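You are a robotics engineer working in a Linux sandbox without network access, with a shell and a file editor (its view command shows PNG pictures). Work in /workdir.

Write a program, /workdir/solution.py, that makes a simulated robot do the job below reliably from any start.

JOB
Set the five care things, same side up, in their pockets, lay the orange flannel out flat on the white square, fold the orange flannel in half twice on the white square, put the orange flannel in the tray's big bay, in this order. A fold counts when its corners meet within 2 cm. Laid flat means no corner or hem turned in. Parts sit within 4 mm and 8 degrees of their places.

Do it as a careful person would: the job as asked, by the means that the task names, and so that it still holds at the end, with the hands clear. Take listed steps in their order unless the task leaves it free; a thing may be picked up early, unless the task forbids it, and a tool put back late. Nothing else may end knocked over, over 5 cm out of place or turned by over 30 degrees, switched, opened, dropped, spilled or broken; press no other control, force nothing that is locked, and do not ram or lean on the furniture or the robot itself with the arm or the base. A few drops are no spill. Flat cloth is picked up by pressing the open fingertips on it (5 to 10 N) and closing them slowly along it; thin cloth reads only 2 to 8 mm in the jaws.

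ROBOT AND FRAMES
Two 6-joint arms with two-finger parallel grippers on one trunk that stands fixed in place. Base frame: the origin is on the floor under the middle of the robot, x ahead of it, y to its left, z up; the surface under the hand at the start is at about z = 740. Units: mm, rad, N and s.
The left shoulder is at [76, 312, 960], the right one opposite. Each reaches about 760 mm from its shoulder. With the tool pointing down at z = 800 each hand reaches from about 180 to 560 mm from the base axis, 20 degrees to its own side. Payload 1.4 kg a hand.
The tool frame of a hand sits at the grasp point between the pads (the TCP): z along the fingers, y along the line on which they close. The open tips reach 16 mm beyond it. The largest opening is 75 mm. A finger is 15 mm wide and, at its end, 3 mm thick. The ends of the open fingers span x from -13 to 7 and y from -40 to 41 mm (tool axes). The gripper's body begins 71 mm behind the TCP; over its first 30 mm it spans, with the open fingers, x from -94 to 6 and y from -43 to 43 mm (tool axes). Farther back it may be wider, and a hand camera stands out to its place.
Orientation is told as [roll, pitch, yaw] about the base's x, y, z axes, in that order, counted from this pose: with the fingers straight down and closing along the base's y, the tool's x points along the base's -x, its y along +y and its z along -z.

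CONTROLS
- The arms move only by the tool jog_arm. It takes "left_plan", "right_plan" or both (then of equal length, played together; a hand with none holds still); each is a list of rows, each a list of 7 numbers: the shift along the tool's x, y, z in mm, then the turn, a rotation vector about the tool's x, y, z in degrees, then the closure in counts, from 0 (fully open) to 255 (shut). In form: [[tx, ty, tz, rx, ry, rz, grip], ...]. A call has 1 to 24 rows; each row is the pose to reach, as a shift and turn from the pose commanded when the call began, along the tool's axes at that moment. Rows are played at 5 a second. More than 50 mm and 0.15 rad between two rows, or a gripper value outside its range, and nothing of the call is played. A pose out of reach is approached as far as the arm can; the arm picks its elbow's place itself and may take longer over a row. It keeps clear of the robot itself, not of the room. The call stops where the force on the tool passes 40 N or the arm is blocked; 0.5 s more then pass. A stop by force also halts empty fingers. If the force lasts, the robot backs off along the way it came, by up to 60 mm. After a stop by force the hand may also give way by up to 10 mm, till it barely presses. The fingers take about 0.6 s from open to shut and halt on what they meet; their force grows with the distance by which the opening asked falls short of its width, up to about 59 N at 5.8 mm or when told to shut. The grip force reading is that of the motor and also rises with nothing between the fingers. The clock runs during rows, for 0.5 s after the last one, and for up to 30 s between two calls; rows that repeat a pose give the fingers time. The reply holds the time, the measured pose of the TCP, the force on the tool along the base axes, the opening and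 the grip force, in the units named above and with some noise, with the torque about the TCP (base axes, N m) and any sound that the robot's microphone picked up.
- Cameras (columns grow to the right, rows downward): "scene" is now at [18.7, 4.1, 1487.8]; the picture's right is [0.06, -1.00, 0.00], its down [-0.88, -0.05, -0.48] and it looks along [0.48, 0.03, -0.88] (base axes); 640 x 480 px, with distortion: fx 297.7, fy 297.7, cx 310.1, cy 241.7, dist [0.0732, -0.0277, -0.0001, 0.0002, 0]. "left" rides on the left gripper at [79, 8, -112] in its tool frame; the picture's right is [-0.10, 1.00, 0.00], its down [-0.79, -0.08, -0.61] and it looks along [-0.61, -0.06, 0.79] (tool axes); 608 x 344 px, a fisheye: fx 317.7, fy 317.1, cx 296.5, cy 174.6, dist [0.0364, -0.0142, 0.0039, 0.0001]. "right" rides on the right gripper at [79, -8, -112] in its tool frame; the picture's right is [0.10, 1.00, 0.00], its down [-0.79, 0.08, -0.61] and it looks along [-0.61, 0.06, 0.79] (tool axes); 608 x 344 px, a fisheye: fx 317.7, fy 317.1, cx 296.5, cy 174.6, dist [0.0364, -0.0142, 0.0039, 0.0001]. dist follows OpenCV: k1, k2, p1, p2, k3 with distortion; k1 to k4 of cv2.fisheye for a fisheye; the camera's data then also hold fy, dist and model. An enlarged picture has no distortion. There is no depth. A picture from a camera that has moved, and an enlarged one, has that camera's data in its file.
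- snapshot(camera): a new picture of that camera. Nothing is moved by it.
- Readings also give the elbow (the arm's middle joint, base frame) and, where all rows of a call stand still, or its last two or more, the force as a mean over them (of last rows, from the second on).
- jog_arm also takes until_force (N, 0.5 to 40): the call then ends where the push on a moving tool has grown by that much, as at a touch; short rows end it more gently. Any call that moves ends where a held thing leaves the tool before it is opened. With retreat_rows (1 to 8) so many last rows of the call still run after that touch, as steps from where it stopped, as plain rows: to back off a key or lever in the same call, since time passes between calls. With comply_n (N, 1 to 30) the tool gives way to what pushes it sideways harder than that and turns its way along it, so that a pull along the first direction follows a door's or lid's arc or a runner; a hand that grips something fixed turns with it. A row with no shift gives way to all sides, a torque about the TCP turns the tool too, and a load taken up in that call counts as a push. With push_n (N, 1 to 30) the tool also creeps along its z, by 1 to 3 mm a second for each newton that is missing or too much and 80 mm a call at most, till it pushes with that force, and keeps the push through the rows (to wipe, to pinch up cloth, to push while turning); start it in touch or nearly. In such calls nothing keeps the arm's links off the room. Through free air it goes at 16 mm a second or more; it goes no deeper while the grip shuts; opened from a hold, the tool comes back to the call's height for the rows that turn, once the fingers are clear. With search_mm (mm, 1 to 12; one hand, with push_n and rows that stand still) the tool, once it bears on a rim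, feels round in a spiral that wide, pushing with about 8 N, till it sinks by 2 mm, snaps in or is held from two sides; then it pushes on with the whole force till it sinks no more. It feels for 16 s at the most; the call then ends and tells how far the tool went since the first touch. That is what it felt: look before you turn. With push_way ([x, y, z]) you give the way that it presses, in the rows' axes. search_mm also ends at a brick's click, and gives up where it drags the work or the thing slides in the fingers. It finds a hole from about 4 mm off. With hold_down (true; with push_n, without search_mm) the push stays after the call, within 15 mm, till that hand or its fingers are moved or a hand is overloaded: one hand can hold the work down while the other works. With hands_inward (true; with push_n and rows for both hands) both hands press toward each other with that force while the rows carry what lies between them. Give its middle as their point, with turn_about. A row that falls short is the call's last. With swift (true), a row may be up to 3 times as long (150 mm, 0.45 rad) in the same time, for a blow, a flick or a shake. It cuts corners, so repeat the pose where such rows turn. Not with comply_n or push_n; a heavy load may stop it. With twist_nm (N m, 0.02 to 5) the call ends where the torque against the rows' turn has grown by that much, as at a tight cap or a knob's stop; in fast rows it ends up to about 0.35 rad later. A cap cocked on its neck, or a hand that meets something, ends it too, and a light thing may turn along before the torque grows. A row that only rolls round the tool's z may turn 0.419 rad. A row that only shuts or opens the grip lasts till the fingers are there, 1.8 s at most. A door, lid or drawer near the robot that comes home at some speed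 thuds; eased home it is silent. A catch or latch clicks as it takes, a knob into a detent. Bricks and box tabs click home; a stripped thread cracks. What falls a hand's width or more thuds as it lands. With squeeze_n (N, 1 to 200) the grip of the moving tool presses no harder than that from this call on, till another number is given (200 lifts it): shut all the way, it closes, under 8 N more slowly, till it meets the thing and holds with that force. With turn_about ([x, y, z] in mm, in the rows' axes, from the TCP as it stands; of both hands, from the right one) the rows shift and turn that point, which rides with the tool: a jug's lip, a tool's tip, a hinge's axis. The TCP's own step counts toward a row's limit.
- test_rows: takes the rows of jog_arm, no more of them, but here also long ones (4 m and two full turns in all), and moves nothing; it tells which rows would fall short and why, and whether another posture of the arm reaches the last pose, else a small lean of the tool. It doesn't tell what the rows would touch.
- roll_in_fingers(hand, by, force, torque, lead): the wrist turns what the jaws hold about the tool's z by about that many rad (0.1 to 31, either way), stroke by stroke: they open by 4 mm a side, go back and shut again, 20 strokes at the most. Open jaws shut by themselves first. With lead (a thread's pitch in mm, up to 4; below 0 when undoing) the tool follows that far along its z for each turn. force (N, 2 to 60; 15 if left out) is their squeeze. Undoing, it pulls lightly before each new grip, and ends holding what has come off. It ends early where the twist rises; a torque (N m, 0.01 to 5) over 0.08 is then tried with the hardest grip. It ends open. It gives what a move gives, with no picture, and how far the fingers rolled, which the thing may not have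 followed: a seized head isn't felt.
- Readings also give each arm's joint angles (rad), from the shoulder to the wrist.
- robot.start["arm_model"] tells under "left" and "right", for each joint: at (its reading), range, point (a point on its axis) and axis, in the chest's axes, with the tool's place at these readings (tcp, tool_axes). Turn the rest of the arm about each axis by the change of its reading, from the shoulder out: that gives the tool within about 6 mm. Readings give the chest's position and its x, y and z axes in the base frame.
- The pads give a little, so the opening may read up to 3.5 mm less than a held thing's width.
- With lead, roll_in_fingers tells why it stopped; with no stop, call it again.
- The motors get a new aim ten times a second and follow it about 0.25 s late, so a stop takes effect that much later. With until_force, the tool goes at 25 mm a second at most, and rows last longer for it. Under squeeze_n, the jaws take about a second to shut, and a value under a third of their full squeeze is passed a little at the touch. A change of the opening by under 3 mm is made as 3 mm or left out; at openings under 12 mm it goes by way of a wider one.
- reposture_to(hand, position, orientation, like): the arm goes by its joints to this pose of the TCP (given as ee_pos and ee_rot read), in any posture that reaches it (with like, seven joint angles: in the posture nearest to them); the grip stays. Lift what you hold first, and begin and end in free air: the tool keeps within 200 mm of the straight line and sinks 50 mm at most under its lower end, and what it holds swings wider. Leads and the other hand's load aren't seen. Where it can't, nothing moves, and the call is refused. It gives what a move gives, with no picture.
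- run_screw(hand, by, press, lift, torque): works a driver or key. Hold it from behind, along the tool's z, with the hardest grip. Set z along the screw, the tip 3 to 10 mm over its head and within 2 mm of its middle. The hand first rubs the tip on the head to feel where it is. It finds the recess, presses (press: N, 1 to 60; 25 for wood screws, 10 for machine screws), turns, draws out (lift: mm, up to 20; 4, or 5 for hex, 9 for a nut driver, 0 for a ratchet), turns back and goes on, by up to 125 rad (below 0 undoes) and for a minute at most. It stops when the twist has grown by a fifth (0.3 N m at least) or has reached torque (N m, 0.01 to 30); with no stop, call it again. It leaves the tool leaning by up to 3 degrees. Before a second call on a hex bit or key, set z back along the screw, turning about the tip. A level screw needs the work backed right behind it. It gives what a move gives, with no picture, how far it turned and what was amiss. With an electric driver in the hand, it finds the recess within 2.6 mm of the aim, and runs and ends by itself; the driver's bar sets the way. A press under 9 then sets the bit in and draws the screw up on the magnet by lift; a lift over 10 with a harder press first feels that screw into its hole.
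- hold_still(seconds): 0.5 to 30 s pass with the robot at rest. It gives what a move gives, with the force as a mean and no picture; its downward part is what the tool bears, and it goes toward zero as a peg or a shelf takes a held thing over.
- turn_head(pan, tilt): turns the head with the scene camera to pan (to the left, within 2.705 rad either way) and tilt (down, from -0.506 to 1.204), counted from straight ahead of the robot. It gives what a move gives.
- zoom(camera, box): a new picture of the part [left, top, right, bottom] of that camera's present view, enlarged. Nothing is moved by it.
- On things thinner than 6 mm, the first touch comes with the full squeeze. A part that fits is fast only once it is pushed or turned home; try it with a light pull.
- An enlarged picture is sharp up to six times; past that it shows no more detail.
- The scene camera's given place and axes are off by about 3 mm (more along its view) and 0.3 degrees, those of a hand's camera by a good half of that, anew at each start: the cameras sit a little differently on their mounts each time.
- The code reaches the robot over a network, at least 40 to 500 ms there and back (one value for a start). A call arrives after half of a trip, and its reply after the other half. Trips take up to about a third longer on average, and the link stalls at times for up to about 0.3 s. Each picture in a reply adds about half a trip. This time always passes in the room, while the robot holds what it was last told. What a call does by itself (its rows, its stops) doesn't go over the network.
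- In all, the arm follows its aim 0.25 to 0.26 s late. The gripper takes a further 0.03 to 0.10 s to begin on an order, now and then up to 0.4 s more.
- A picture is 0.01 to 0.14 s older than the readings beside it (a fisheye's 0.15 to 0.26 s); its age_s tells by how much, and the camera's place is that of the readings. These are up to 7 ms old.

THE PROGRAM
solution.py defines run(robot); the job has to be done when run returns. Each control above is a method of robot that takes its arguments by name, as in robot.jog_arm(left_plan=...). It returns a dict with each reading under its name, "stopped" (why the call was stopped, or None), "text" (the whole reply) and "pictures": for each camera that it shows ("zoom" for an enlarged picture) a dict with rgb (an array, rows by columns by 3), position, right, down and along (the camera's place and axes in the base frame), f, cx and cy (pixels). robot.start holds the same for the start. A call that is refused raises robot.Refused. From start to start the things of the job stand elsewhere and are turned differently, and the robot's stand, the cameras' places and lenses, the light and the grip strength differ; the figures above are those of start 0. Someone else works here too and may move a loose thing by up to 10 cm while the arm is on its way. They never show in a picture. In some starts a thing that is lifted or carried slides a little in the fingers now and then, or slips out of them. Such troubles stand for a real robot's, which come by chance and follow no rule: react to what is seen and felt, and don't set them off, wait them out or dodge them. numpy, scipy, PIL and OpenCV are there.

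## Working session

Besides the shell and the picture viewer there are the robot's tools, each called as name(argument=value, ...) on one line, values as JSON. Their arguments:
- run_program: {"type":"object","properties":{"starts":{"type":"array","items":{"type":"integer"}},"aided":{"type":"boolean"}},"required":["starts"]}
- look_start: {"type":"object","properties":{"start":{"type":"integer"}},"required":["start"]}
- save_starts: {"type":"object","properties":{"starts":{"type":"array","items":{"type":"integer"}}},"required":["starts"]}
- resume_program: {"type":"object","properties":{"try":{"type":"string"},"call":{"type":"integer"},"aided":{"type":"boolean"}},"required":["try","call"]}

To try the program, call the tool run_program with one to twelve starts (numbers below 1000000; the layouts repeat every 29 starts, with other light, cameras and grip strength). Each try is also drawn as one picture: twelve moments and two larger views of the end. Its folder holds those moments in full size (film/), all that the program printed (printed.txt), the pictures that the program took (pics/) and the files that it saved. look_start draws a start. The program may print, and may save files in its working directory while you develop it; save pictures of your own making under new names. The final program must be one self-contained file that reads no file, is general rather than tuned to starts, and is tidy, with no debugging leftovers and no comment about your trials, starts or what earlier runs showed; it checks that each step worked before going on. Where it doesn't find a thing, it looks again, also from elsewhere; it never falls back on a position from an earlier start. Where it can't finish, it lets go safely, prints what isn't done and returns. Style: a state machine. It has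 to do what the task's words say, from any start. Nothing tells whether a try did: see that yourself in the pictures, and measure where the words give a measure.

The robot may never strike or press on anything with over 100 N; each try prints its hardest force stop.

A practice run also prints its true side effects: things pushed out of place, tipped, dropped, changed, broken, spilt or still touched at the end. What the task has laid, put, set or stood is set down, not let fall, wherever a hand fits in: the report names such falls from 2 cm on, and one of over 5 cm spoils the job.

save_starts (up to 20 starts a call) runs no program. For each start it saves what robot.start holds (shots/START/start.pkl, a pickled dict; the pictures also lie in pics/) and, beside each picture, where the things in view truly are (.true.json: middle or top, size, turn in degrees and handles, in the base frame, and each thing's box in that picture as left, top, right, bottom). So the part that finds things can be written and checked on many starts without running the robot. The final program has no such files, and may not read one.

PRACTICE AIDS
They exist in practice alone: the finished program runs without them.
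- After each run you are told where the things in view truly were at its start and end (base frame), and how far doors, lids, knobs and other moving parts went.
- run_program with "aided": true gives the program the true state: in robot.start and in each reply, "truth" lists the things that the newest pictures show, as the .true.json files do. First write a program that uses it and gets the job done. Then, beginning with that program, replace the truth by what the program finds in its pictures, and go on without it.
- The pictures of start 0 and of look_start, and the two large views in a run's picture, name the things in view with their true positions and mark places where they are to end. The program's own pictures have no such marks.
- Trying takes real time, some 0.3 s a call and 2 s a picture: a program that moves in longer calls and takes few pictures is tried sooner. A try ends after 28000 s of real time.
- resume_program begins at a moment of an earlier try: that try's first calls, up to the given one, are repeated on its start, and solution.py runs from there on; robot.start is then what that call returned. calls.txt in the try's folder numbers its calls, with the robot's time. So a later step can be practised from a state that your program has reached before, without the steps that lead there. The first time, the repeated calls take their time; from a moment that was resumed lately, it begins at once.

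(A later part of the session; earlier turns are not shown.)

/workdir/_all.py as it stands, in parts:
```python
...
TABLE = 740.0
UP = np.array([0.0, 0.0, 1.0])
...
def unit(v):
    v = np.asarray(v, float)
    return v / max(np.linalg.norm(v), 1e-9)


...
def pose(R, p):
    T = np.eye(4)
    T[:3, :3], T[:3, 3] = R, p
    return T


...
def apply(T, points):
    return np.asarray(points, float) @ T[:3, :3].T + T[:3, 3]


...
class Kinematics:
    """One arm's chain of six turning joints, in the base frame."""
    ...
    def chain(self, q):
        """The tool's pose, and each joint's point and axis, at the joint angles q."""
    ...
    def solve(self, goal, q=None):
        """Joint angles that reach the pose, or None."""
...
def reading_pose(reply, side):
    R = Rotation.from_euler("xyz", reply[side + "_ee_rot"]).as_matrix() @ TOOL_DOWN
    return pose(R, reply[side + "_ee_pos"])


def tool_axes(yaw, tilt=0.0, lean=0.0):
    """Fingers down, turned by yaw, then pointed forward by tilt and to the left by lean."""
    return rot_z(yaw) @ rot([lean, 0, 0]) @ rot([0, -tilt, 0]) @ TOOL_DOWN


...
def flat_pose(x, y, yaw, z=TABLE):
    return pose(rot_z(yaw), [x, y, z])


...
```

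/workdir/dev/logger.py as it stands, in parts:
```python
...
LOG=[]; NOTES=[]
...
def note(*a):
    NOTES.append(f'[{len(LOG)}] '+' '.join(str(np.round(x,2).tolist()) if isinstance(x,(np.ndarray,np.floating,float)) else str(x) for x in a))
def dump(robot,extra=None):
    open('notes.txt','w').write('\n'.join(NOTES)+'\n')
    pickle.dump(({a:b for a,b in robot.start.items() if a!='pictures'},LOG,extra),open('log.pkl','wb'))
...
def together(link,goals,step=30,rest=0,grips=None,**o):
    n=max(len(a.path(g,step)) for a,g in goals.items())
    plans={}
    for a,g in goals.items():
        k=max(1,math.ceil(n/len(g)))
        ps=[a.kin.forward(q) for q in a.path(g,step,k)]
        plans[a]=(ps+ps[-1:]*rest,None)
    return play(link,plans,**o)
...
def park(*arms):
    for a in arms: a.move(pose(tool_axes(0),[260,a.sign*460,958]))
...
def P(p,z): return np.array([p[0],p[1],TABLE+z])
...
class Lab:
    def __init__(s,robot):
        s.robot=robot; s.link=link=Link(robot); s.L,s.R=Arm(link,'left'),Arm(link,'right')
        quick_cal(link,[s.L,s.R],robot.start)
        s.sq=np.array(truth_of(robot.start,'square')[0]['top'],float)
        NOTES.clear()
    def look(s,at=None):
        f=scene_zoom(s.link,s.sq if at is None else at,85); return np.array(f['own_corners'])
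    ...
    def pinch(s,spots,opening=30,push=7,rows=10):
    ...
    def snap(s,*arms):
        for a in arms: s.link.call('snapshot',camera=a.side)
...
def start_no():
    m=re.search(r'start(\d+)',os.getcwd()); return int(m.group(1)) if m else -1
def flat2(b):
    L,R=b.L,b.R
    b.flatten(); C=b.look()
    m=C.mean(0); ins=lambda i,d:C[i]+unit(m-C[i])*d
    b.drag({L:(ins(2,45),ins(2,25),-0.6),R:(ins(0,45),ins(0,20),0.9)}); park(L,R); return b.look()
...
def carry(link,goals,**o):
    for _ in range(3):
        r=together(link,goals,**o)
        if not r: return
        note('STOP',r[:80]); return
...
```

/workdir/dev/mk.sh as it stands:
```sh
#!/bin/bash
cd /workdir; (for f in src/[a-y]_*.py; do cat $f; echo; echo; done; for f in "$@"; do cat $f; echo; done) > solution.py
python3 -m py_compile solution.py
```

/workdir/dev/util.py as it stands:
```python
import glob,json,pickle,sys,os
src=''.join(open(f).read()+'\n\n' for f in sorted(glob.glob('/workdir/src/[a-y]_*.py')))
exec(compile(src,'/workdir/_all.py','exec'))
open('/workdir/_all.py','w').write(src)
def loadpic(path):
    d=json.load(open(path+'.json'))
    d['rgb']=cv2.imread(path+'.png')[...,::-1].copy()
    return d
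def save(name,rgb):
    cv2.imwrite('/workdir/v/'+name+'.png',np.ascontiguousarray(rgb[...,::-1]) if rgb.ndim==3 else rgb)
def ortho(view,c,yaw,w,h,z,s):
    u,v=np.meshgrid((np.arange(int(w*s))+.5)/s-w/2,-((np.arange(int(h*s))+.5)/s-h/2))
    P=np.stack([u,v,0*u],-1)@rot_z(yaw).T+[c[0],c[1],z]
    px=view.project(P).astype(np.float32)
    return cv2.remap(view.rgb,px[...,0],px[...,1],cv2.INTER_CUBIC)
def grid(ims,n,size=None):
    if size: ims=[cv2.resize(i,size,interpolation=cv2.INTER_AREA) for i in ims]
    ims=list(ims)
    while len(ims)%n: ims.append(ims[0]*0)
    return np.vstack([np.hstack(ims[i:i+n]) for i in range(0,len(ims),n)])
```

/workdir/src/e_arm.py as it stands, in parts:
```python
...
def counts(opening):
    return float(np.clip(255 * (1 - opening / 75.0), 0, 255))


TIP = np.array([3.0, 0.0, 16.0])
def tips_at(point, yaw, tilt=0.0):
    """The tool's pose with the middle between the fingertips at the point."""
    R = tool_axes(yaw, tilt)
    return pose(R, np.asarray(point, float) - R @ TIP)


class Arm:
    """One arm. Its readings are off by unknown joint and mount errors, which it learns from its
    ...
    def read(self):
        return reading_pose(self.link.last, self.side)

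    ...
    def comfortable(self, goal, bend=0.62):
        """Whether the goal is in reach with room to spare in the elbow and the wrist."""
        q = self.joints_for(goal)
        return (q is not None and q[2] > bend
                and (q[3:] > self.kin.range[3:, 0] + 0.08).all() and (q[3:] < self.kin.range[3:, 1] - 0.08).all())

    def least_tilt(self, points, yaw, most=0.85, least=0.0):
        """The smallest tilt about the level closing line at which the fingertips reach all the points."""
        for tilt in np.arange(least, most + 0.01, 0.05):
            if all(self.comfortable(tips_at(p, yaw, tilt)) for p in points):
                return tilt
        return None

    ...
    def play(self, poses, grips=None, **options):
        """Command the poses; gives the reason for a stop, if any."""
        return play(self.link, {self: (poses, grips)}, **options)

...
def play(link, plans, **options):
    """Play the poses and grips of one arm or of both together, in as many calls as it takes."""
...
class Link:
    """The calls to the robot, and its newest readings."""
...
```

```bash
cd /workdir && cat > dev/t9.py <<'E'
exec(open('/workdir/dev/util.py').read())
for s in range(29):
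    T=json.load(open(f'shots/{s}/pics/000_scene.true.json'))['things']
    g=lambda n:[t for t in T if n in t['name']]
    sq=g('square'); tr=g('tray')[0]; fl=g('orange')[0]
    tray=flat_pose(*tr['centre'][:2],math.radians(tr['yaw'])); bay=apply(tray,[-66,0,0])
    print(s,sq[0]['top'][:2] if sq else None,'tray',tr['centre'][:2],tr['yaw'],'bay',bay[:2].round(),'dR',round(np.hypot(*(bay[:2]-[60,-300]))),'dL',round(np.hypot(*(bay[:2]-[60,300]))),[list(map(int,c[:2])) for c in fl['own_corners']][0])
st=pickle.load(open('shots/0/start.pkl','rb'))
k=Kinematics(st,'left'); q=k.solve(tips_at([400,300,740],0,0)); T,P,A=k.chain(q); print(P.round(),A.round(2),k.range)
E
python3 dev/t9.py; python3 dev/multi.py 014 zoom "[-4,-3,-2,-1]"
```

```text
0 [397.0, 180.0] tray [550.0, -190.0] 153.0 bay [ 609. -220.] dR 555 dL 756 [376, 80]
1 [347.0, 130.0] tray [632.0, -210.0] 157.0 bay [ 693. -236.] dR 636 dL 829 [415, 82]
2 [347.0, 130.0] tray [579.0, -243.0] 110.0 bay [ 602. -305.] dR 542 dL 812 [409, 83]
3 [347.0, 180.0] tray [393.0, -189.0] 90.0 bay [ 393. -255.] dR 336 dL 647 [398, 99]
4 [347.0, 130.0] tray [354.0, -139.0] 3.0 bay [ 288. -142.] dR 277 dL 498 [398, 49]
5 [397.0, 130.0] tray [527.0, -213.0] 77.0 bay [ 512. -277.] dR 453 dL 733 [488, 43]
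6 [347.0, 180.0] tray [347.0, -151.0] 83.0 bay [ 339. -217.] dR 291 dL 587 [398, 99]
7 [397.0, 130.0] tray [425.0, -212.0] 88.0 bay [ 423. -278.] dR 363 dL 682 [448, 49]
8 [347.0, 130.0] tray [505.0, -206.0] 168.0 bay [ 570. -220.] dR 516 dL 728 [398, 49]
9 [347.0, 180.0] tray [401.0, -173.0] -176.0 bay [ 467. -168.] dR 428 dL 620 [398, 99]
10 [397.0, 130.0] tray [470.0, -234.0] -2.0 bay [ 404. -232.] dR 351 dL 633 [448, 49]
11 [347.0, 180.0] tray [527.0, -175.0] 115.0 bay [ 555. -235.] dR 499 dL 729 [330, 124]
12 [397.0, 80.0] tray [518.0, -250.0] 177.0 bay [ 584. -253.] dR 526 dL 762 [448, -1]
13 [397.0, 180.0] tray [493.0, -165.0] -156.0 bay [ 553. -138.] dR 519 dL 660 [448, 99]
14 [347.0, 80.0] tray [465.0, -184.0] 180.0 bay [ 531. -184.] dR 485 dL 675 [398, -1]
15 [397.0, 130.0] tray [622.0, -261.0] 1.0 bay [ 556. -262.] dR 497 dL 750 [448, 49]
16 [447.0, 130.0] tray [472.0, -304.0] 179.0 bay [ 538. -305.] dR 478 dL 771 [471, 23]
17 [397.0, 180.0] tray [424.0, -185.0] 1.0 bay [ 358. -186.] dR 319 dL 570 [427, 71]
18 [347.0, 180.0] tray [617.0, -166.0] -157.0 bay [ 678. -140.] dR 638 dL 759 [372, 86]
19 [397.0, 180.0] tray [458.0, -107.0] 173.0 bay [ 524. -115.] dR 499 dL 622 [412, 119]
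20 [347.0, 130.0] tray [580.0, -205.0] -94.0 bay [ 585. -139.] dR 549 dL 684 [373, 59]
21 [347.0, 130.0] tray [577.0, -174.0] 11.0 bay [ 512. -187.] dR 466 dL 664 [398, 49]
22 [347.0, 130.0] tray [670.0, -215.0] -146.0 bay [ 725. -178.] dR 676 dL 819 [455, 53]
23 [397.0, 130.0] tray [415.0, -196.0] 179.0 bay [ 481. -197.] dR 433 dL 651 [448, 49]
24 [347.0, 180.0] tray [540.0, -171.0] -33.0 bay [ 485. -135.] dR 456 dL 608 [377, 91]
25 [347.0, 130.0] tray [444.0, -216.0] -8.0 bay [ 379. -207.] dR 332 dL 599 [398, 49]
26 [397.0, 180.0] tray [490.0, -158.0] -4.0 bay [ 424. -153.] dR 393 dL 582 [448, 99]
27 [347.0, 130.0] tray [527.0, -218.0] -92.0 bay [ 529. -152.] dR 492 dL 652 [341, 43]
28 [347.0, 130.0] tray [672.0, -240.0] 169.0 bay [ 737. -253.] dR 678 dL 874 [370, 55]
[[  60.  300.  919.]
 [  80.  300.  960.]
 [ 254.  300. 1159.]
 [ 447.  300.  996.]
 [ 486.  300.  922.]
 [ 447.  300.  887.]] [[ 0.  0. -1.]
 [ 0.  1.  0.]
 [ 0.  1.  0.]
 [ 0.  1. -0.]
 [ 1. -0.  0.]
 [-0. -0.  1.]] [[-2.58309  3.01942]
 [-1.53589  2.05949]
 [ 0.03491  3.05433]
 [-1.53589  1.53589]
 [ 0.03491  3.10669]
 [-2.05949  2.05949]]
```

View /workdir/v/o.png

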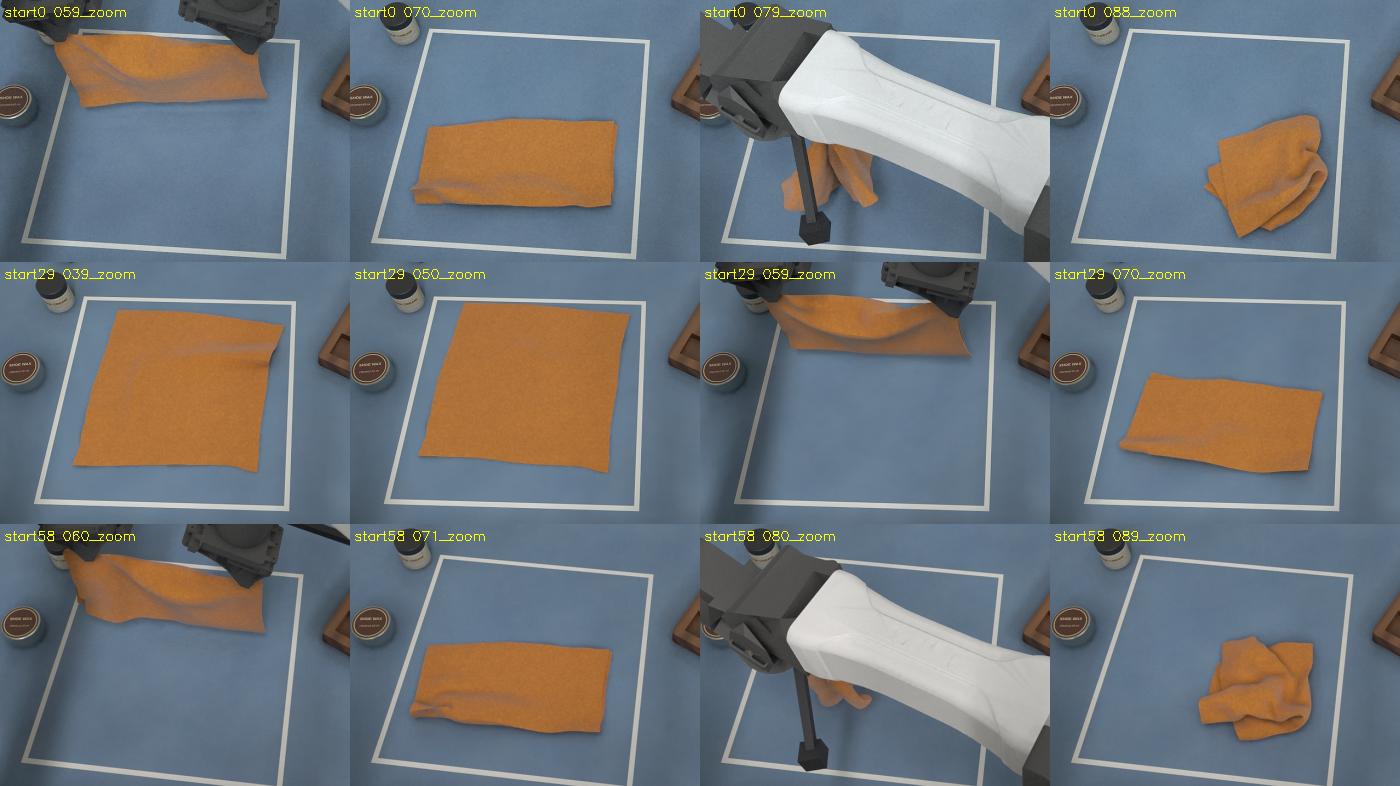

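```bash
cd /workdir && cat > dev/fake.py <<'E'
class FakeRobot:
    def __init__(s,n=0): s.start=pickle.load(open(f'/workdir/shots/{n}/start.pkl','rb'))
E
cat > dev/t10.py <<'E'
exec(open('/workdir/dev/util.py').read()); exec(open('/workdir/dev/fake.py').read())
link=Link(FakeRobot()); L,R=Arm(link,'left'),Arm(link,'right')
def G(p,z,yaw,tilt=0,lean=0):
    Rm=tool_axes(yaw,tilt,lean); return pose(Rm,np.array([p[0],p[1],TABLE+z])-Rm@TIP)
D=math.radians
def ok(a,*gs): return all(a.comfortable(g) for g in gs)
for phi in (135,150,165,180,0,15,30):
  print('phi',phi)
  for c in [(397,180),(447,130),(347,80),(347,180),(397,80)]:
    c=np.array(c,float); u=np.array([math.cos(D(phi)),math.sin(D(phi))]); w=np.array([u[1],-u[0]])*(1 if phi>90 else -1)
    c2=c-w*20
    sg=-1 if phi>90 else 1
    out=[]
    for a,s,yaw in ((R,-1,D(phi)),(L,1,D(phi-180) if phi>90 else D(phi))):
        p=c2+s*105*u
        good=[(t,l) for t in (0,15,30) for l in (0,10,20,30,40) if ok(a,*[G(p+w*k,z,yaw,D(t),D(l)*sg*(1 if (a is R or phi<90) else -1)) for k,z in((63,140),(-63,0))])]
        out.append(good[:3])
    y2=math.atan2(w[1],w[0])
    r2=[t for t in range(20,50,5) if ok(R,*[G(c2-w*45+u*k,z,y2,D(t)) for k,z in((0,0),(63,140),(-63,0))])]
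    l2=[t for t in range(-40,1,10) if ok(L,*[G(c2+w*45+u*k,z,y2,D(t)) for k,z in((0,0),(63,140),(-63,0))])]
    l3=[t for t in range(0,41,10) if ok(L,*[G(c2+w*45+u*k,z,y2-math.pi,D(t)) for k,z in((0,0),(63,140),(-63,0))])]
    print('  ',c,'R',out[0],'L',out[1],'| R2',r2,'L2',l2,l3)
E
python3 dev/t10.py
```

```text
phi 135
   [397. 180.] R [(0, 30), (0, 40), (15, 30)] L [(0, 0), (0, 10), (0, 20)] | R2 [25, 30, 35, 40, 45] L2 [-30, -20, -10, 0] []
   [447. 130.] R [(0, 30), (0, 40), (15, 30)] L [(0, 0), (0, 10), (0, 20)] | R2 [20, 25, 30, 35, 40, 45] L2 [0] [0]
   [347.  80.] R [(0, 10), (0, 20), (0, 30)] L [(0, 0), (0, 10), (0, 20)] | R2 [20, 25, 30, 35, 40, 45] L2 [-40, -30, -20, -10, 0] [0, 10, 20]
   [347. 180.] R [(0, 30), (0, 40), (15, 20)] L [(0, 0), (0, 10), (0, 20)] | R2 [20, 25, 30, 35, 40, 45] L2 [-30, -20, -10, 0] [0]
   [397.  80.] R [(0, 20), (0, 30), (0, 40)] L [(0, 0), (0, 10), (0, 20)] | R2 [20, 25, 30, 35, 40, 45] L2 [-20, -10, 0] [0, 10, 20]
phi 150
   [397. 180.] R [(0, 40), (15, 40)] L [(0, 0), (0, 10), (0, 20)] | R2 [20, 25, 30, 35, 40, 45] L2 [-40, -30, -20, -10, 0] [0, 10, 20]
   [447. 130.] R [(0, 40)] L [(0, 0), (0, 10), (0, 20)] | R2 [20, 25, 30, 35, 40, 45] L2 [-20, -10, 0] [0, 10, 20, 30]
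   [347.  80.] R [(0, 10), (0, 20), (0, 30)] L [(0, 0), (0, 10), (0, 20)] | R2 [20, 25, 30, 35, 40, 45] L2 [-40, -30, -20, -10, 0] [0, 10, 20, 30, 40]
   [347. 180.] R [(0, 30), (0, 40), (15, 30)] L [(0, 0), (0, 10), (0, 20)] | R2 [20, 25, 30, 35, 40, 45] L2 [-40, -30, -20, -10, 0] [0, 10, 20]
   [397.  80.] R [(0, 20), (0, 30), (0, 40)] L [(0, 0), (0, 10), (0, 20)] | R2 [20, 25, 30, 35, 40, 45] L2 [-40, -30, -20, -10, 0] [0, 10, 20, 30, 40]
phi 165
   [397. 180.] R [] L [(0, 0), (0, 10), (0, 20)] | R2 [20, 25, 30, 35, 40, 45] L2 [-40, -30, -20, -10, 0] [0, 10, 20, 30, 40]
   [447. 130.] R [] L [(0, 0), (0, 10), (0, 20)] | R2 [20, 25, 30, 35, 40, 45] L2 [-40, -30, -20, -10, 0] [0, 10, 20, 30, 40]
   [347.  80.] R [] L [(0, 0), (0, 10), (0, 20)] | R2 [20, 25, 30, 35, 40, 45] L2 [-40, -30, -20, -10, 0] [0, 10, 20, 30, 40]
   [347. 180.] R [] L [(0, 0), (0, 10), (0, 20)] | R2 [20, 25, 30, 35, 40, 45] L2 [-40, -30, -20, -10, 0] [0, 10, 20, 30, 40]
   [397.  80.] R [] L [(0, 0), (0, 10), (0, 20)] | R2 [20, 25, 30, 35, 40, 45] L2 [-40, -30, -20, -10, 0] [0, 10, 20, 30, 40]
phi 180
   [397. 180.] R [] L [(0, 0), (0, 10), (0, 20)] | R2 [30, 35, 40, 45] L2 [-40, -30, -20, -10, 0] [0, 10, 20, 30, 40]
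   [447. 130.] R [] L [(0, 0), (0, 10), (0, 20)] | R2 [30, 35, 40, 45] L2 [-40, -30, -20, -10, 0] [0, 10, 20, 30, 40]
   [347.  80.] R [] L [(0, 0), (0, 10), (0, 20)] | R2 [20, 25, 30, 35, 40, 45] L2 [-40, -30, -20] [0, 10, 20, 30, 40]
   [347. 180.] R [] L [(0, 0), (0, 10), (0, 20)] | R2 [20, 25, 30, 35, 40, 45] L2 [-40, -30, -20, -10, 0] [0, 10, 20, 30, 40]
   [397.  80.] R [] L [(0, 0), (0, 10), (0, 20)] | R2 [20, 25, 30, 35, 40, 45] L2 [-40, -30, -20] [0, 10, 20, 30, 40]
phi 0
   [397. 180.] R [(0, 30), (0, 40), (15, 20)] L [(15, 0), (15, 10), (15, 20)] | R2 [40, 45] L2 [-40, -30, -20, -10, 0] [0, 10, 20, 30, 40]
   [447. 130.] R [(0, 30), (0, 40), (15, 20)] L [(30, 0), (30, 10), (30, 20)] | R2 [45] L2 [-40, -30, -20, -10, 0] [0, 10, 20, 30, 40]
   [347.  80.] R [(0, 0), (0, 10), (0, 20)] L [(15, 0), (15, 10), (30, 0)] | R2 [20, 25, 30, 35, 40, 45] L2 [-40, -30, -20] [0, 10, 20, 30, 40]
   [347. 180.] R [(0, 20), (0, 30), (0, 40)] L [(0, 0), (0, 10), (15, 0)] | R2 [25, 30, 35, 40, 45] L2 [-40, -30, -20, -10, 0] [0, 10, 20, 30, 40]
   [397.  80.] R [(0, 10), (0, 20), (0, 30)] L [(15, 0), (30, 0), (30, 10)] | R2 [20, 25, 30, 35, 40, 45] L2 [-40, -30, -20] [0, 10, 20, 30, 40]
phi 15
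   [397. 180.] R [(0, 30), (0, 40), (15, 10)] L [(15, 0), (15, 10), (30, 0)] | R2 [] L2 [-40, -30, -20] [0, 10, 20, 30, 40]
   [447. 130.] R [(0, 30), (0, 40), (15, 10)] L [(30, 0), (30, 10)] | R2 [] L2 [-40] [0, 10, 20, 30, 40]
   [347.  80.] R [(0, 0), (0, 10), (0, 20)] L [(0, 0), (15, 0), (15, 10)] | R2 [20, 25, 30, 35, 40, 45] L2 [] [0, 10, 20, 30, 40]
   [347. 180.] R [(0, 20), (0, 30), (0, 40)] L [(0, 0), (0, 10), (15, 0)] | R2 [40, 45] L2 [-40, -30, -20] [0, 10, 20, 30, 40]
   [397.  80.] R [(0, 0), (0, 10), (0, 20)] L [(15, 0), (30, 0), (30, 10)] | R2 [35, 40, 45] L2 [] [0, 10, 20, 30, 40]
phi 30
   [397. 180.] R [(0, 30), (0, 40), (15, 10)] L [(0, 0), (15, 0), (15, 10)] | R2 [] L2 [] [0, 10, 20, 30, 40]
   [447. 130.] R [(0, 30), (0, 40), (15, 0)] L [(30, 0)] | R2 [] L2 [] [0, 10, 20, 30, 40]
   [347.  80.] R [(0, 0), (0, 10), (0, 20)] L [(0, 0), (15, 0), (15, 10)] | R2 [40, 45] L2 [] [0, 10, 20, 30, 40]
   [347. 180.] R [(0, 20), (0, 30), (0, 40)] L [(0, 0), (0, 10), (15, 0)] | R2 [] L2 [] [0, 10, 20, 30, 40]
   [397.  80.] R [(0, 0), (0, 10), (0, 20)] L [(15, 0), (30, 0), (30, 10)] | R2 [] L2 [] [0, 10, 20, 30, 40]
```

```bash
cd /workdir && head -5 runs/014_start0/calls.txt && tail -2 runs/014_start0/calls.txt && tail -1 runs/014_start0/notes.txt && nproc && cat >> dev/logger.py <<'E'
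D=math.radians
def G(p,z,yaw,tilt=0,lean=0):
    Rm=tool_axes(yaw,tilt,lean); return pose(Rm,np.array([p[0],p[1],TABLE+z])-Rm@TIP)
def dirv(a): return np.array([math.cos(a),math.sin(a),0])
def checkpoint(b,name):
    pickle.dump(dict(n=len(LOG),last={k:v for k,v in b.link.last.items() if k!='pictures'},sq=b.sq,extra=getattr(b,'extra',None),arms=[{k:v for k,v in a.__dict__.items() if k not in('link','kin')} for a in (b.L,b.R)],start=b.start),open(f'ck_{name}.pkl','wb'))
    note('checkpoint',name,len(LOG))
def resume(robot,path):
    c=pickle.load(open(path,'rb')); b=Lab.__new__(Lab); b.robot=robot; b.link=Link(robot); b.link.last=c['last']; b.sq=c['sq']; b.extra=c['extra']; b.start=c['start']
    arms=[]
    for d in c['arms']:
        a=Arm.__new__(Arm); a.__dict__.update(d); a.link=b.link; a.kin=Kinematics(b.start,a.side); arms.append(a)
    b.L,b.R=arms; return b
def least_lean(a,p,z,yaw,tilt,sign):
    for l in range(0,44,4):
        if a.comfortable(G(p,z,yaw,tilt,sign*D(l))): return sign*D(l)
    return sign*D(43)
def release(b,arms,rel=30):
    play(b.link,{a:([a.aim]*6,list(np.linspace(255,counts(rel),4))+[counts(rel)]*2) for a in arms})
def fold1(b,C,op=70,ins=15,phi=140,length=122,slack=0):
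    L,R,link=b.L,b.R,b.link
    r,l=(C[0]+C[1])/2,(C[2]+C[3])/2; u=unit(l-r); a=math.atan2(u[1],u[0]); m=(r+l)/2; h=np.linalg.norm(l-r)/2-ins
    off={R:0,L:-math.pi}; sg={R:-1,L:1}
    t={k:k.least_tilt([P(m+sg[k]*h*u,z) for z in (0,150)],a+off[k],least=.25) for k in off}
    b.pinch({k:(m+sg[k]*h*u,a+off[k],t[k]) for k in off},op,7,16)
    def at(k,c,ang,z,tilt):
        p=c+sg[k]*(h-slack)*dirv(ang); return G(p,z,ang+off[k],tilt,least_lean(k,p,z,ang+off[k],tilt,-1) if k is R else 0)
    carry(link,{k:[at(k,m,a,150,t[k])] for k in off},step=14,rest=1)
    phi=D(phi); w=dirv(phi-math.pi/2); top=b.sq+w*(length/2-10)
    carry(link,{k:[at(k,m+(top+w*15-m)*s,a+(phi-a)*s,150,t[k]+(.1-t[k])*s) for s in np.linspace(.2,1,5)] for k in off},step=14,rest=4)
    b.look()
    carry(link,{k:[at(k,top-w*length*s,phi,z,.1) for s,z in((0,length),(.25,length*.8),(.5,length*.55),(.75,length*.28),(1,6))] for k in off},step=10,rest=2)
    release(b,off)
    together(link,{k:[at(k,top-w*(length+10),phi,60,.1)] for k in off},step=10)
    park(L,R); C=b.look(); note('gaps1',C[1]-C[0],C[2]-C[3]); return C
def fold2(b,C,op=70,ins=15,way=1,tl=-25,tr=40,length=122,endz=10):
    L,R,link=b.L,b.R,b.link
    r,l=(C[0]+C[1])/2,(C[2]+C[3])/2; u=unit(l-r); w=np.cross(u,UP); a=math.atan2(w[1],w[0]); m=(r+l)/2
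    spot={L:m-w*ins,R:m-w*(122-ins)}; t={L:D(tl),R:D(tr)}
    b.pinch({k:(spot[k],a,t[k]) for k in spot},op,8,16); b.snap(L)
    at=lambda k,d,z:G(spot[k]+u*way*d,z,a,t[k])
    carry(link,{k:[at(k,0,155)] for k in spot},step=14,rest=1)
    s0=-length/2
    carry(link,{k:[at(k,s0-15,155)] for k in spot},step=12,rest=4); b.look()
    carry(link,{k:[at(k,s0+length*s,z) for s,z in((0,length),(.25,length*.8),(.5,length*.55),(.75,length*.28),(1,endz))] for k in spot},step=10,rest=2)
    release(b,spot,35)
    together(link,{k:[at(k,s0+length+15,60)] for k in spot},step=10)
    park(L,R); C=b.look(); note('gaps2',C-C.mean(0)); b.extra=(u*way,w); return C
E
sed -i 's/        s.robot=robot; s.link/        s.start={a:b for a,b in robot.start.items() if a!="pictures"}; s.robot=robot; s.link/' dev/logger.py
cat > dev/e10.py <<'E'
@guarded
def run(robot):
    b=Lab(robot); L,R,link=b.L,b.R,b.link
    C=flat2(b); NOTES[:]=NOTES[-1:]; checkpoint(b,'flat')
    k=start_no()//29
    C=fold1(b,C,op=[70,70,55,55][k]); checkpoint(b,'f1')
    C=fold2(b,C,op=[70,55,70,55][k],way=[1,1,-1,-1][k]); checkpoint(b,'f2')
E
dev/mk.sh dev/logger.py dev/e10.py
```

```text
1 2.9 s jog_arm
2 3.1 s snapshot
3 6.1 s jog_arm
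4 6.3 s snapshot
5 10.7 s jog_arm
66 150.3 s jog_arm
67 150.5 s zoom
[67] gaps [[-35.75, 18.5, -2.25], [16.25, -42.5, -2.25], [32.25, 9.5, -2.25], [-12.75, 14.5, 6.75]]
2
```

run_program(starts=[0,29,58,87], aided=true)

```text
start 0: the program ran to its end; ended at 150 s after 57 calls; force stops 0; side effects: flannel is still touched; picture: runs/015_start0/film.png
truly, at the start (base frame, mm): wooden care tray middle [550.0, -190.0, 751.0], turned 153.0 degrees; small wax tin middle [418.0, 399.0, 753.0], turned -83.0 degrees; crepe eraser middle [727.0, -449.0, 754.0], turned 77.0 degrees; small wax tin middle [494.0, -426.0, 753.0], turned 133.0 degrees; cream jar middle [551.0, 378.0, 764.0], turned -99.0 degrees; welt brush middle [682.0, 381.0, 758.0], turned 80.0 degrees; orange flannel middle [468.0, 167.0, 749.0], its own corners [[376.0, 80.0, 741.0], [512.0, 12.0, 743.0], [565.0, 255.0, 741.0], [421.0, 317.0, 741.0]], 57% lying open; white square top [397.0, 180.0, 740.0], turned -90.0 degrees; tray's big bay top [609.0, -220.0, 745.0], turned 153.0 degrees
truly, at the end (base frame, mm): wooden care tray middle [550.0, -190.0, 751.0], turned 153.0 degrees; small wax tin middle [418.0, 399.0, 753.0], turned -83.0 degrees; crepe eraser middle [727.0, -449.0, 754.0], turned 77.0 degrees; small wax tin middle [494.0, -426.0, 753.0], turned 133.0 degrees; cream jar middle [551.0, 378.0, 764.0], turned -99.0 degrees; welt brush middle [682.0, 381.0, 758.0], turned 80.0 degrees; orange flannel middle [383.0, 168.0, 746.0], its own corners [[499.0, 119.0, 741.0], [482.0, 177.0, 742.0], [367.0, 283.0, 742.0], [370.0, 273.0, 741.0]], 43% lying open; white square top [397.0, 180.0, 740.0], turned -90.0 degrees; tray's big bay top [609.0, -220.0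, 745.0], turned 153.0 degrees
EXC

start 29: the program ran to its end; ended at 161 s after 57 calls; force stops 1, the hardest at 40 N; side effects: flannel is still touched; picture: runs/015_start29/film.png
truly, at the start (base frame, mm): wooden care tray middle [550.0, -190.0, 751.0], turned 153.0 degrees; small wax tin middle [418.0, 399.0, 753.0], turned -83.0 degrees; crepe eraser middle [727.0, -449.0, 754.0], turned 77.0 degrees; small wax tin middle [494.0, -426.0, 753.0], turned 133.0 degrees; cream jar middle [551.0, 378.0, 764.0], turned -99.0 degrees; welt brush middle [682.0, 381.0, 758.0], turned 80.0 degrees; orange flannel middle [468.0, 167.0, 749.0], its own corners [[376.0, 80.0, 741.0], [512.0, 12.0, 743.0], [565.0, 255.0, 741.0], [421.0, 317.0, 741.0]], 57% lying open; white square top [397.0, 180.0, 740.0], turned -90.0 degrees; tray's big bay top [609.0, -220.0, 745.0], turned 153.0 degrees
truly, at the end (base frame, mm): wooden care tray middle [550.0, -190.0, 751.0], turned 153.0 degrees; small wax tin middle [418.0, 399.0, 753.0], turned -83.0 degrees; crepe eraser middle [727.0, -449.0, 754.0], turned 77.0 degrees; small wax tin middle [494.0, -426.0, 753.0], turned 133.0 degrees; cream jar middle [551.0, 378.0, 764.0], turned -99.0 degrees; welt brush middle [682.0, 381.0, 758.0], turned 80.0 degrees; orange flannel middle [375.0, 163.0, 745.0], its own corners [[510.0, 139.0, 741.0], [497.0, 147.0, 744.0], [330.0, 274.0, 743.0], [330.0, 288.0, 741.0]], 48% lying open; white square top [397.0, 180.0, 740.0], turned -90.0 degrees; tray's big bay top [609.0, -220.0, 745.0], turned 153.0 degrees
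EXC

start 58: the program ran to its end; ended at 169 s after 68 calls; force stops 1, the hardest at 40 N; side effects: none; picture: runs/015_start58/film.png
truly, at the start (base frame, mm): wooden care tray middle [550.0, -190.0, 751.0], turned 153.0 degrees; small wax tin middle [418.0, 399.0, 753.0], turned -83.0 degrees; crepe eraser middle [727.0, -449.0, 754.0], turned 77.0 degrees; small wax tin middle [494.0, -426.0, 753.0], turned 133.0 degrees; cream jar middle [551.0, 378.0, 764.0], turned -99.0 degrees; welt brush middle [682.0, 381.0, 758.0], turned 80.0 degrees; orange flannel middle [468.0, 167.0, 749.0], its own corners [[376.0, 80.0, 741.0], [512.0, 12.0, 743.0], [565.0, 255.0, 741.0], [421.0, 317.0, 741.0]], 57% lying open; white square top [397.0, 180.0, 740.0], turned -90.0 degrees; tray's big bay top [609.0, -220.0, 745.0], turned 153.0 degrees
truly, at the end (base frame, mm): wooden care tray middle [550.0, -190.0, 751.0], turned 153.0 degrees; small wax tin middle [418.0, 399.0, 753.0], turned -83.0 degrees; crepe eraser middle [727.0, -449.0, 754.0], turned 77.0 degrees; small wax tin middle [494.0, -426.0, 753.0], turned 133.0 degrees; cream jar middle [551.0, 378.0, 764.0], turned -99.0 degrees; welt brush middle [682.0, 381.0, 758.0], turned 80.0 degrees; orange flannel middle [406.0, 168.0, 750.0], its own corners [[406.0, 229.0, 741.0], [414.0, 215.0, 741.0], [406.0, 267.0, 741.0], [349.0, 248.0, 741.0]], 32% lying open; white square top [397.0, 180.0, 740.0], turned -90.0 degrees; tray's big bay top [609.0, -220.0, 745.0], turned 153.0 degrees

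start 87: the program ran to its end; ended at 177 s after 68 calls; force stops 0; side effects: none; picture: runs/015_start87/film.png
truly, at the start (base frame, mm): wooden care tray middle [550.0, -190.0, 751.0], turned 153.0 degrees; small wax tin middle [418.0, 399.0, 753.0], turned -83.0 degrees; crepe eraser middle [727.0, -449.0, 754.0], turned 77.0 degrees; small wax tin middle [494.0, -426.0, 753.0], turned 133.0 degrees; cream jar middle [551.0, 378.0, 764.0], turned -99.0 degrees; welt brush middle [682.0, 381.0, 758.0], turned 80.0 degrees; orange flannel middle [468.0, 167.0, 749.0], its own corners [[376.0, 80.0, 741.0], [512.0, 12.0, 743.0], [565.0, 255.0, 741.0], [421.0, 317.0, 741.0]], 57% lying open; white square top [397.0, 180.0, 740.0], turned -90.0 degrees; tray's big bay top [609.0, -220.0, 745.0], turned 153.0 degrees
truly, at the end (base frame, mm): wooden care tray middle [550.0, -190.0, 751.0], turned 153.0 degrees; small wax tin middle [418.0, 399.0, 753.0], turned -83.0 degrees; crepe eraser middle [727.0, -449.0, 754.0], turned 77.0 degrees; small wax tin middle [494.0, -426.0, 753.0], turned 133.0 degrees; cream jar middle [551.0, 378.0, 764.0], turned -99.0 degrees; welt brush middle [682.0, 381.0, 758.0], turned 80.0 degrees; orange flannel middle [398.0, 165.0, 750.0], its own corners [[382.0, 242.0, 742.0], [384.0, 234.0, 741.0], [389.0, 244.0, 745.0], [371.0, 243.0, 741.0]], 26% lying open; white square top [397.0, 180.0, 740.0], turned -90.0 degrees; tray's big bay top [609.0, -220.0, 745.0], turned 153.0 degrees
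```

```bash
cd /workdir && for s in 0 29 58 87; do echo == $s; grep -v '^  ' runs/015_start$s/notes.txt | cut -c1-210| tail -11; done; python3 dev/multi.py 015 zoom "[2,3,4,-1]"
```

```text
== 0
[42] pinch right None tool [410.6, 62.25, 760.12] F [-1.35, -1.46, 8.24] open 2.2 59.0
[42] pinch left None tool [436.75, 290.57, 759.11] F [-0.23, 0.26, 8.42] open 2.9 9.4
[45] cloth [[527.0, 130.0, 783.0], [518.0, 143.0, 761.0], [339.0, 324.0, 795.0], [327.0, 292.0, 778.0]] 0.16 901.0 {}
[52] cloth [[515.0, 99.0, 741.0], [523.0, 138.0, 742.0], [319.0, 287.0, 741.0], [344.0, 287.0, 741.0]] 0.55 759.0 {}
[52] gaps1 [8.0, 39.0, 1.0] [-25.0, 0.0, 0.0]
[52] checkpoint f1 52
[56] pinch left None tool [410.64, 190.07, 759.39] F [-0.68, 2.24, 9.09] open 3.6 58.5
[56] pinch right None tool [347.34, 116.72, 757.63] F [-3.0, -4.04, 8.57] open 2.6 16.8
[57] Traceback (most recent call last):
<run_path>.Trouble: the left hand does not reach [422. 199. 908.]

== 29
[42] pinch right None tool [413.28, 61.22, 758.51] F [-0.33, -0.55, 8.12] open 2.3 59.3
[42] pinch left None tool [431.53, 292.1, 757.65] F [-0.51, 0.29, 8.32] open 2.8 12.8
[45] cloth [[545.0, 153.0, 784.0], [548.0, 163.0, 792.0], [365.0, 329.0, 797.0], [347.0, 322.0, 777.0]] 0.2 904.0 {}
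[52] cloth [[518.0, 121.0, 741.0], [514.0, 122.0, 743.0], [319.0, 283.0, 742.0], [326.0, 292.0, 741.0]] 0.51 771.0 {}
[52] gaps1 [-4.0, 1.0, 2.0] [-7.0, -9.0, 1.0]
[52] checkpoint f1 52
[56] pinch left None tool [399.28, 187.15, 758.6] F [1.24, 1.27, 8.49] open 2.1 59.4
[56] pinch right None tool [342.76, 116.27, 758.36] F [-2.84, -3.93, 7.67] open 0.0 45.7
[57] Traceback (most recent call last):
<run_path>.Trouble: the left hand does not reach [416. 200. 908.]

== 58
[42] pinch left None tool [411.55, 302.08, 758.3] F [-1.17, 0.13, 8.67] open 2.4 40.9
[45] cloth [[526.0, 141.0, 764.0], [534.0, 148.0, 773.0], [332.0, 308.0, 792.0], [330.0, 302.0, 778.0]] 0.2 904.0 {}
[52] cloth [[521.0, 143.0, 741.0], [524.0, 141.0, 743.0], [316.0, 291.0, 741.0], [311.0, 289.0, 741.0]] 0.51 759.0 {}
[52] gaps1 [3.0, -2.0, 2.0] [5.0, 2.0, 0.0]
[52] checkpoint f1 52
[57] pinch left None tool [396.99, 188.16, 758.83] F [1.89, 2.64, 8.31] open 6.2 23.4
[57] pinch right None tool [352.83, 123.83, 760.26] F [-2.85, -4.69, 9.13] open 2.6 6.3
[61] cloth [[358.0, 254.0, 786.0], [361.0, 245.0, 792.0], [359.0, 273.0, 789.0], [336.0, 237.0, 755.0]] 0.13 904.0 {}
[68] cloth [[406.0, 229.0, 741.0], [414.0, 215.0, 741.0], [406.0, 267.0, 741.0], [349.0, 248.0, 741.0]] 0.32 780.0 {}
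[68] gaps2 [[12.25, -10.75, 0.0], [20.25, -24.75, 0.0], [12.25, 27.25, 0.0], [-44.75, 8.25, 0.0]]
[68] checkpoint f2 68
== 87
[42] pinch left None tool [429.84, 298.88, 758.08] F [-0.16, 0.06, 8.63] open 2.2 58.7
[45] cloth [[540.0, 168.0, 765.0], [542.0, 166.0, 770.0], [330.0, 311.0, 793.0], [326.0, 305.0, 781.0]] 0.2 904.0 {}
[52] cloth [[517.0, 140.0, 741.0], [520.0, 139.0, 743.0], [313.0, 290.0, 742.0], [310.0, 290.0, 741.0]] 0.52 757.0 {}
[52] gaps1 [3.0, -1.0, 2.0] [3.0, 0.0, 1.0]
[52] checkpoint f1 52
[57] pinch left None tool [395.26, 190.5, 759.71] F [2.1, 2.93, 8.09] open 3.9 59.0
[57] pinch right None tool [372.23, 146.91, 759.5] F [-2.47, -3.83, 7.1] open 2.5 59.2
[61] cloth [[372.0, 247.0, 773.0], [372.0, 247.0, 779.0], [343.0, 262.0, 791.0], [343.0, 254.0, 772.0]] 0.12 909.0 {}
[68] cloth [[382.0, 242.0, 742.0], [384.0, 234.0, 741.0], [389.0, 244.0, 745.0], [371.0, 243.0, 741.0]] 0.26 769.0 {}
[68] gaps2 [[0.5, 1.25, -0.25], [2.5, -6.75, -1.25], [7.5, 3.25, 2.75], [-10.5, 2.25, -1.25]]
[68] checkpoint f2 68
```

View /workdir/v/o.png

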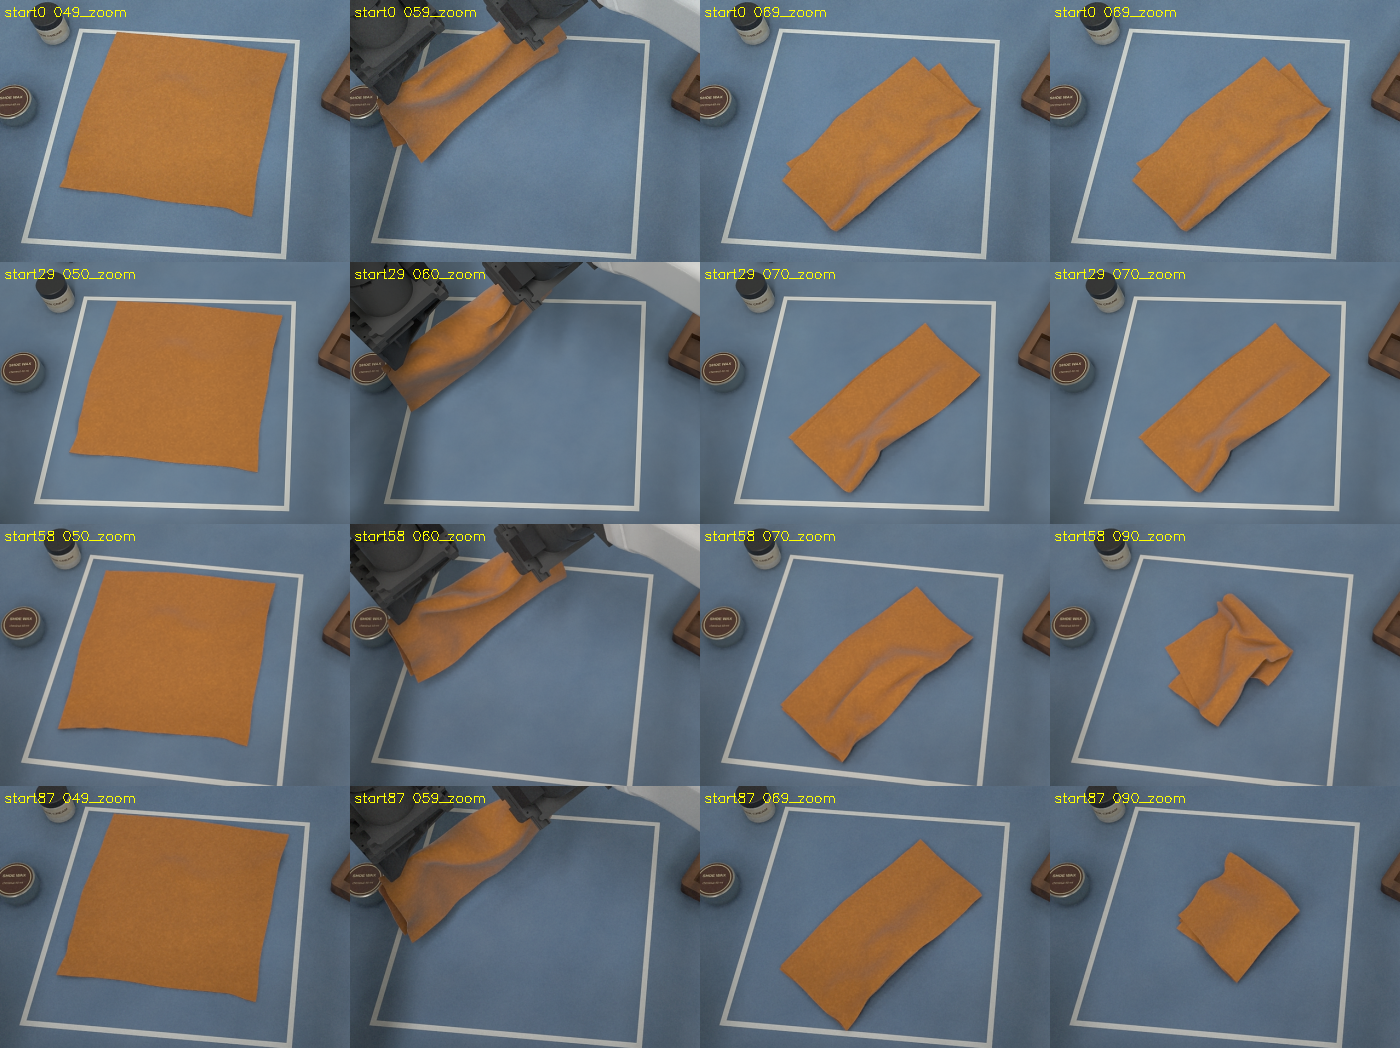

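```bash
cd /workdir && cat > dev/trace.py <<'E'
exec(open('/workdir/dev/util.py').read())
run=glob.glob(f'/workdir/runs/{sys.argv[1]}*/')[0]; a,b=int(sys.argv[2]),int(sys.argv[3])
start,LOG,_=pickle.load(open(run+'log.pkl','rb'))[:3]
for i in range(a,min(b,len(LOG))+1):
    name,k,r=LOG[i-1]
    if 'left_ee_pos' not in r: print(i,name); continue
    s=f'{i} {name} '+str({x:y for x,y in k.items() if 'plan' not in x})+' '+str(r['stopped'] or '')[:50]
    for side in ('left','right'):
        if side+'_plan' in k:
            T=reading_pose(r,side); s+=f" | {side[0]} n{len(k[side+'_plan'])} {apply(T,TIP).round(1).tolist()} F{np.round(r.get(side+'_mean force',r[side+'_contact_force']),0).tolist()} o{r[side+'_opening']}"
    print(s)
E
python3 dev/trace.py 015_start87 39 43; python3 dev/trace.py 015_start87 53 58;  python3 dev/trace.py 015_start0 39 43; python3 dev/trace.py 015_start58 53 58; grep -h "" runs/015_start0/notes.txt | head -2; grep -l "40" runs/015_start58/calls.txt; python3 dev/trace.py 015_start58 1 70 | grep -i "force"
```

```text
39 jog_arm {}  | l n13 [422.3, 298.3, 793.5] F[-3.0, 0.0, 0.0] o55.0 | r n13 [417.2, 74.5, 800.0] F[-2.0, -2.0, 1.0] o54.7
40 jog_arm {}  | l n7 [422.3, 297.7, 740.3] F[-1.0, 0.0, 7.0] o55.0 | r n7 [413.4, 70.5, 746.5] F[-1.0, -0.0, 1.0] o54.7
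41 jog_arm {'push_n': 7}  | l n8 [422.3, 297.7, 740.2] F[-1.0, 0.0, 8.0] o55.0 | r n8 [412.8, 70.7, 744.6] F[-3.0, -3.0, 7.0] o54.7
42 jog_arm {'push_n': 7}  | l n19 [425.7, 298.4, 740.1] F[-0.0, 0.0, 9.0] o2.2 | r n19 [415.3, 74.2, 745.0] F[-1.0, -0.0, 9.0] o1.7
43 jog_arm {}  | l n12 [422.7, 295.5, 884.6] F[0.0, -1.0, -2.0] o2.2 | r n12 [414.7, 72.2, 887.7] F[-3.0, -3.0, -1.0] o1.7
53 jog_arm {}  | l n14 [409.6, 204.6, 802.4] F[-2.0, 0.0, 1.0] o55.2 | r n14 [348.7, 127.3, 797.3] F[-1.0, -2.0, 1.0] o55.3
54 jog_arm {}  | l n7 [405.7, 202.4, 753.0] F[-0.0, 1.0, 3.0] o55.2 | r n7 [354.6, 135.4, 747.8] F[-1.0, -1.0, 6.0] o55.3
55 jog_arm {'push_n': 8}  | l n8 [403.9, 197.8, 752.2] F[0.0, 2.0, 7.0] o55.3 | r n8 [357.3, 139.0, 747.3] F[-2.0, -3.0, 7.0] o55.3
56 jog_arm {'push_n': 8} stopped in row 11 (left hand): the held thing left | l n19 [397.9, 188.8, 754.3] F[0.0, 2.0, 9.0] o17.4 | r n19 [369.4, 147.8, 749.3] F[-2.0, -3.0, 9.0] o17.4
57 jog_arm {'push_n': 8}  | l n8 [392.8, 181.9, 753.7] F[2.0, 3.0, 8.0] o3.9 | r n8 [378.6, 160.8, 747.6] F[-2.0, -4.0, 7.0] o2.5
58 snapshot
39 jog_arm {}  | l n13 [429.8, 291.9, 791.9] F[-2.0, -1.0, 0.0] o69.7 | r n13 [415.1, 67.1, 801.3] F[-3.0, -2.0, 0.0] o69.9
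40 jog_arm {}  | l n7 [430.5, 291.5, 740.1] F[-1.0, 1.0, 8.0] o69.7 | r n7 [411.2, 63.7, 747.1] F[-0.0, 0.0, 1.0] o69.9
41 jog_arm {'push_n': 7}  | l n8 [430.7, 291.8, 740.1] F[-0.0, 0.0, 9.0] o69.7 | r n8 [411.5, 64.2, 744.7] F[-2.0, -2.0, 8.0] o69.9
42 jog_arm {'push_n': 7}  | l n18 [433.6, 290.6, 740.1] F[-0.0, 0.0, 8.0] o2.9 | r n18 [412.7, 68.2, 745.6] F[-1.0, -1.0, 8.0] o2.2
43 jog_arm {}  | l n12 [430.9, 288.3, 882.4] F[0.0, 0.0, -0.0] o2.9 | r n12 [413.1, 64.7, 884.6] F[-1.0, -0.0, -1.0] o2.2
53 jog_arm {}  | l n14 [415.2, 205.7, 803.4] F[-2.0, 0.0, -1.0] o69.8 | r n14 [356.3, 126.9, 792.4] F[-0.0, -2.0, 0.0] o70.2
54 jog_arm {} stopped in row 7 (right hand): the force on the to | l n7 [412.4, 204.1, 757.9] F[-2.0, 0.0, 2.0] o69.8 | r n7 [355.0, 129.5, 747.8] F[-4.0, -15.0, 28.0] o70.2
55 jog_arm {'push_n': 8}  | l n8 [403.9, 195.6, 751.8] F[1.0, 2.0, 4.0] o69.8 | r n8 [355.5, 131.0, 746.5] F[-2.0, -5.0, 7.0] o70.0
56 jog_arm {'push_n': 8} stopped in row 14 (left hand): the held thing left | l n19 [400.2, 187.0, 754.2] F[1.0, 2.0, 9.0] o12.2 | r n19 [358.7, 135.0, 747.8] F[-3.0, -5.0, 8.0] o10.8
57 jog_arm {'push_n': 8}  | l n5 [395.0, 178.8, 753.1] F[2.0, 3.0, 8.0] o6.2 | r n5 [359.5, 136.0, 747.0] F[-3.0, -5.0, 9.0] o2.6
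58 snapshot
[38] cloth [[284.0, 62.0, 741.0], [536.0, 32.0, 741.0], [559.0, 287.0, 741.0], [308.0, 314.0, 742.0]] 1.0 749.0 {}
[38] checkpoint flat 38
runs/015_start58/calls.txt
54 jog_arm {} stopped in row 7 (right hand): the force on the to | l n7 [412.4, 204.1, 757.9] F[-2.0, 0.0, 2.0] o69.8 | r n7 [355.0, 129.5, 747.8] F[-4.0, -15.0, 28.0] o70.2
```

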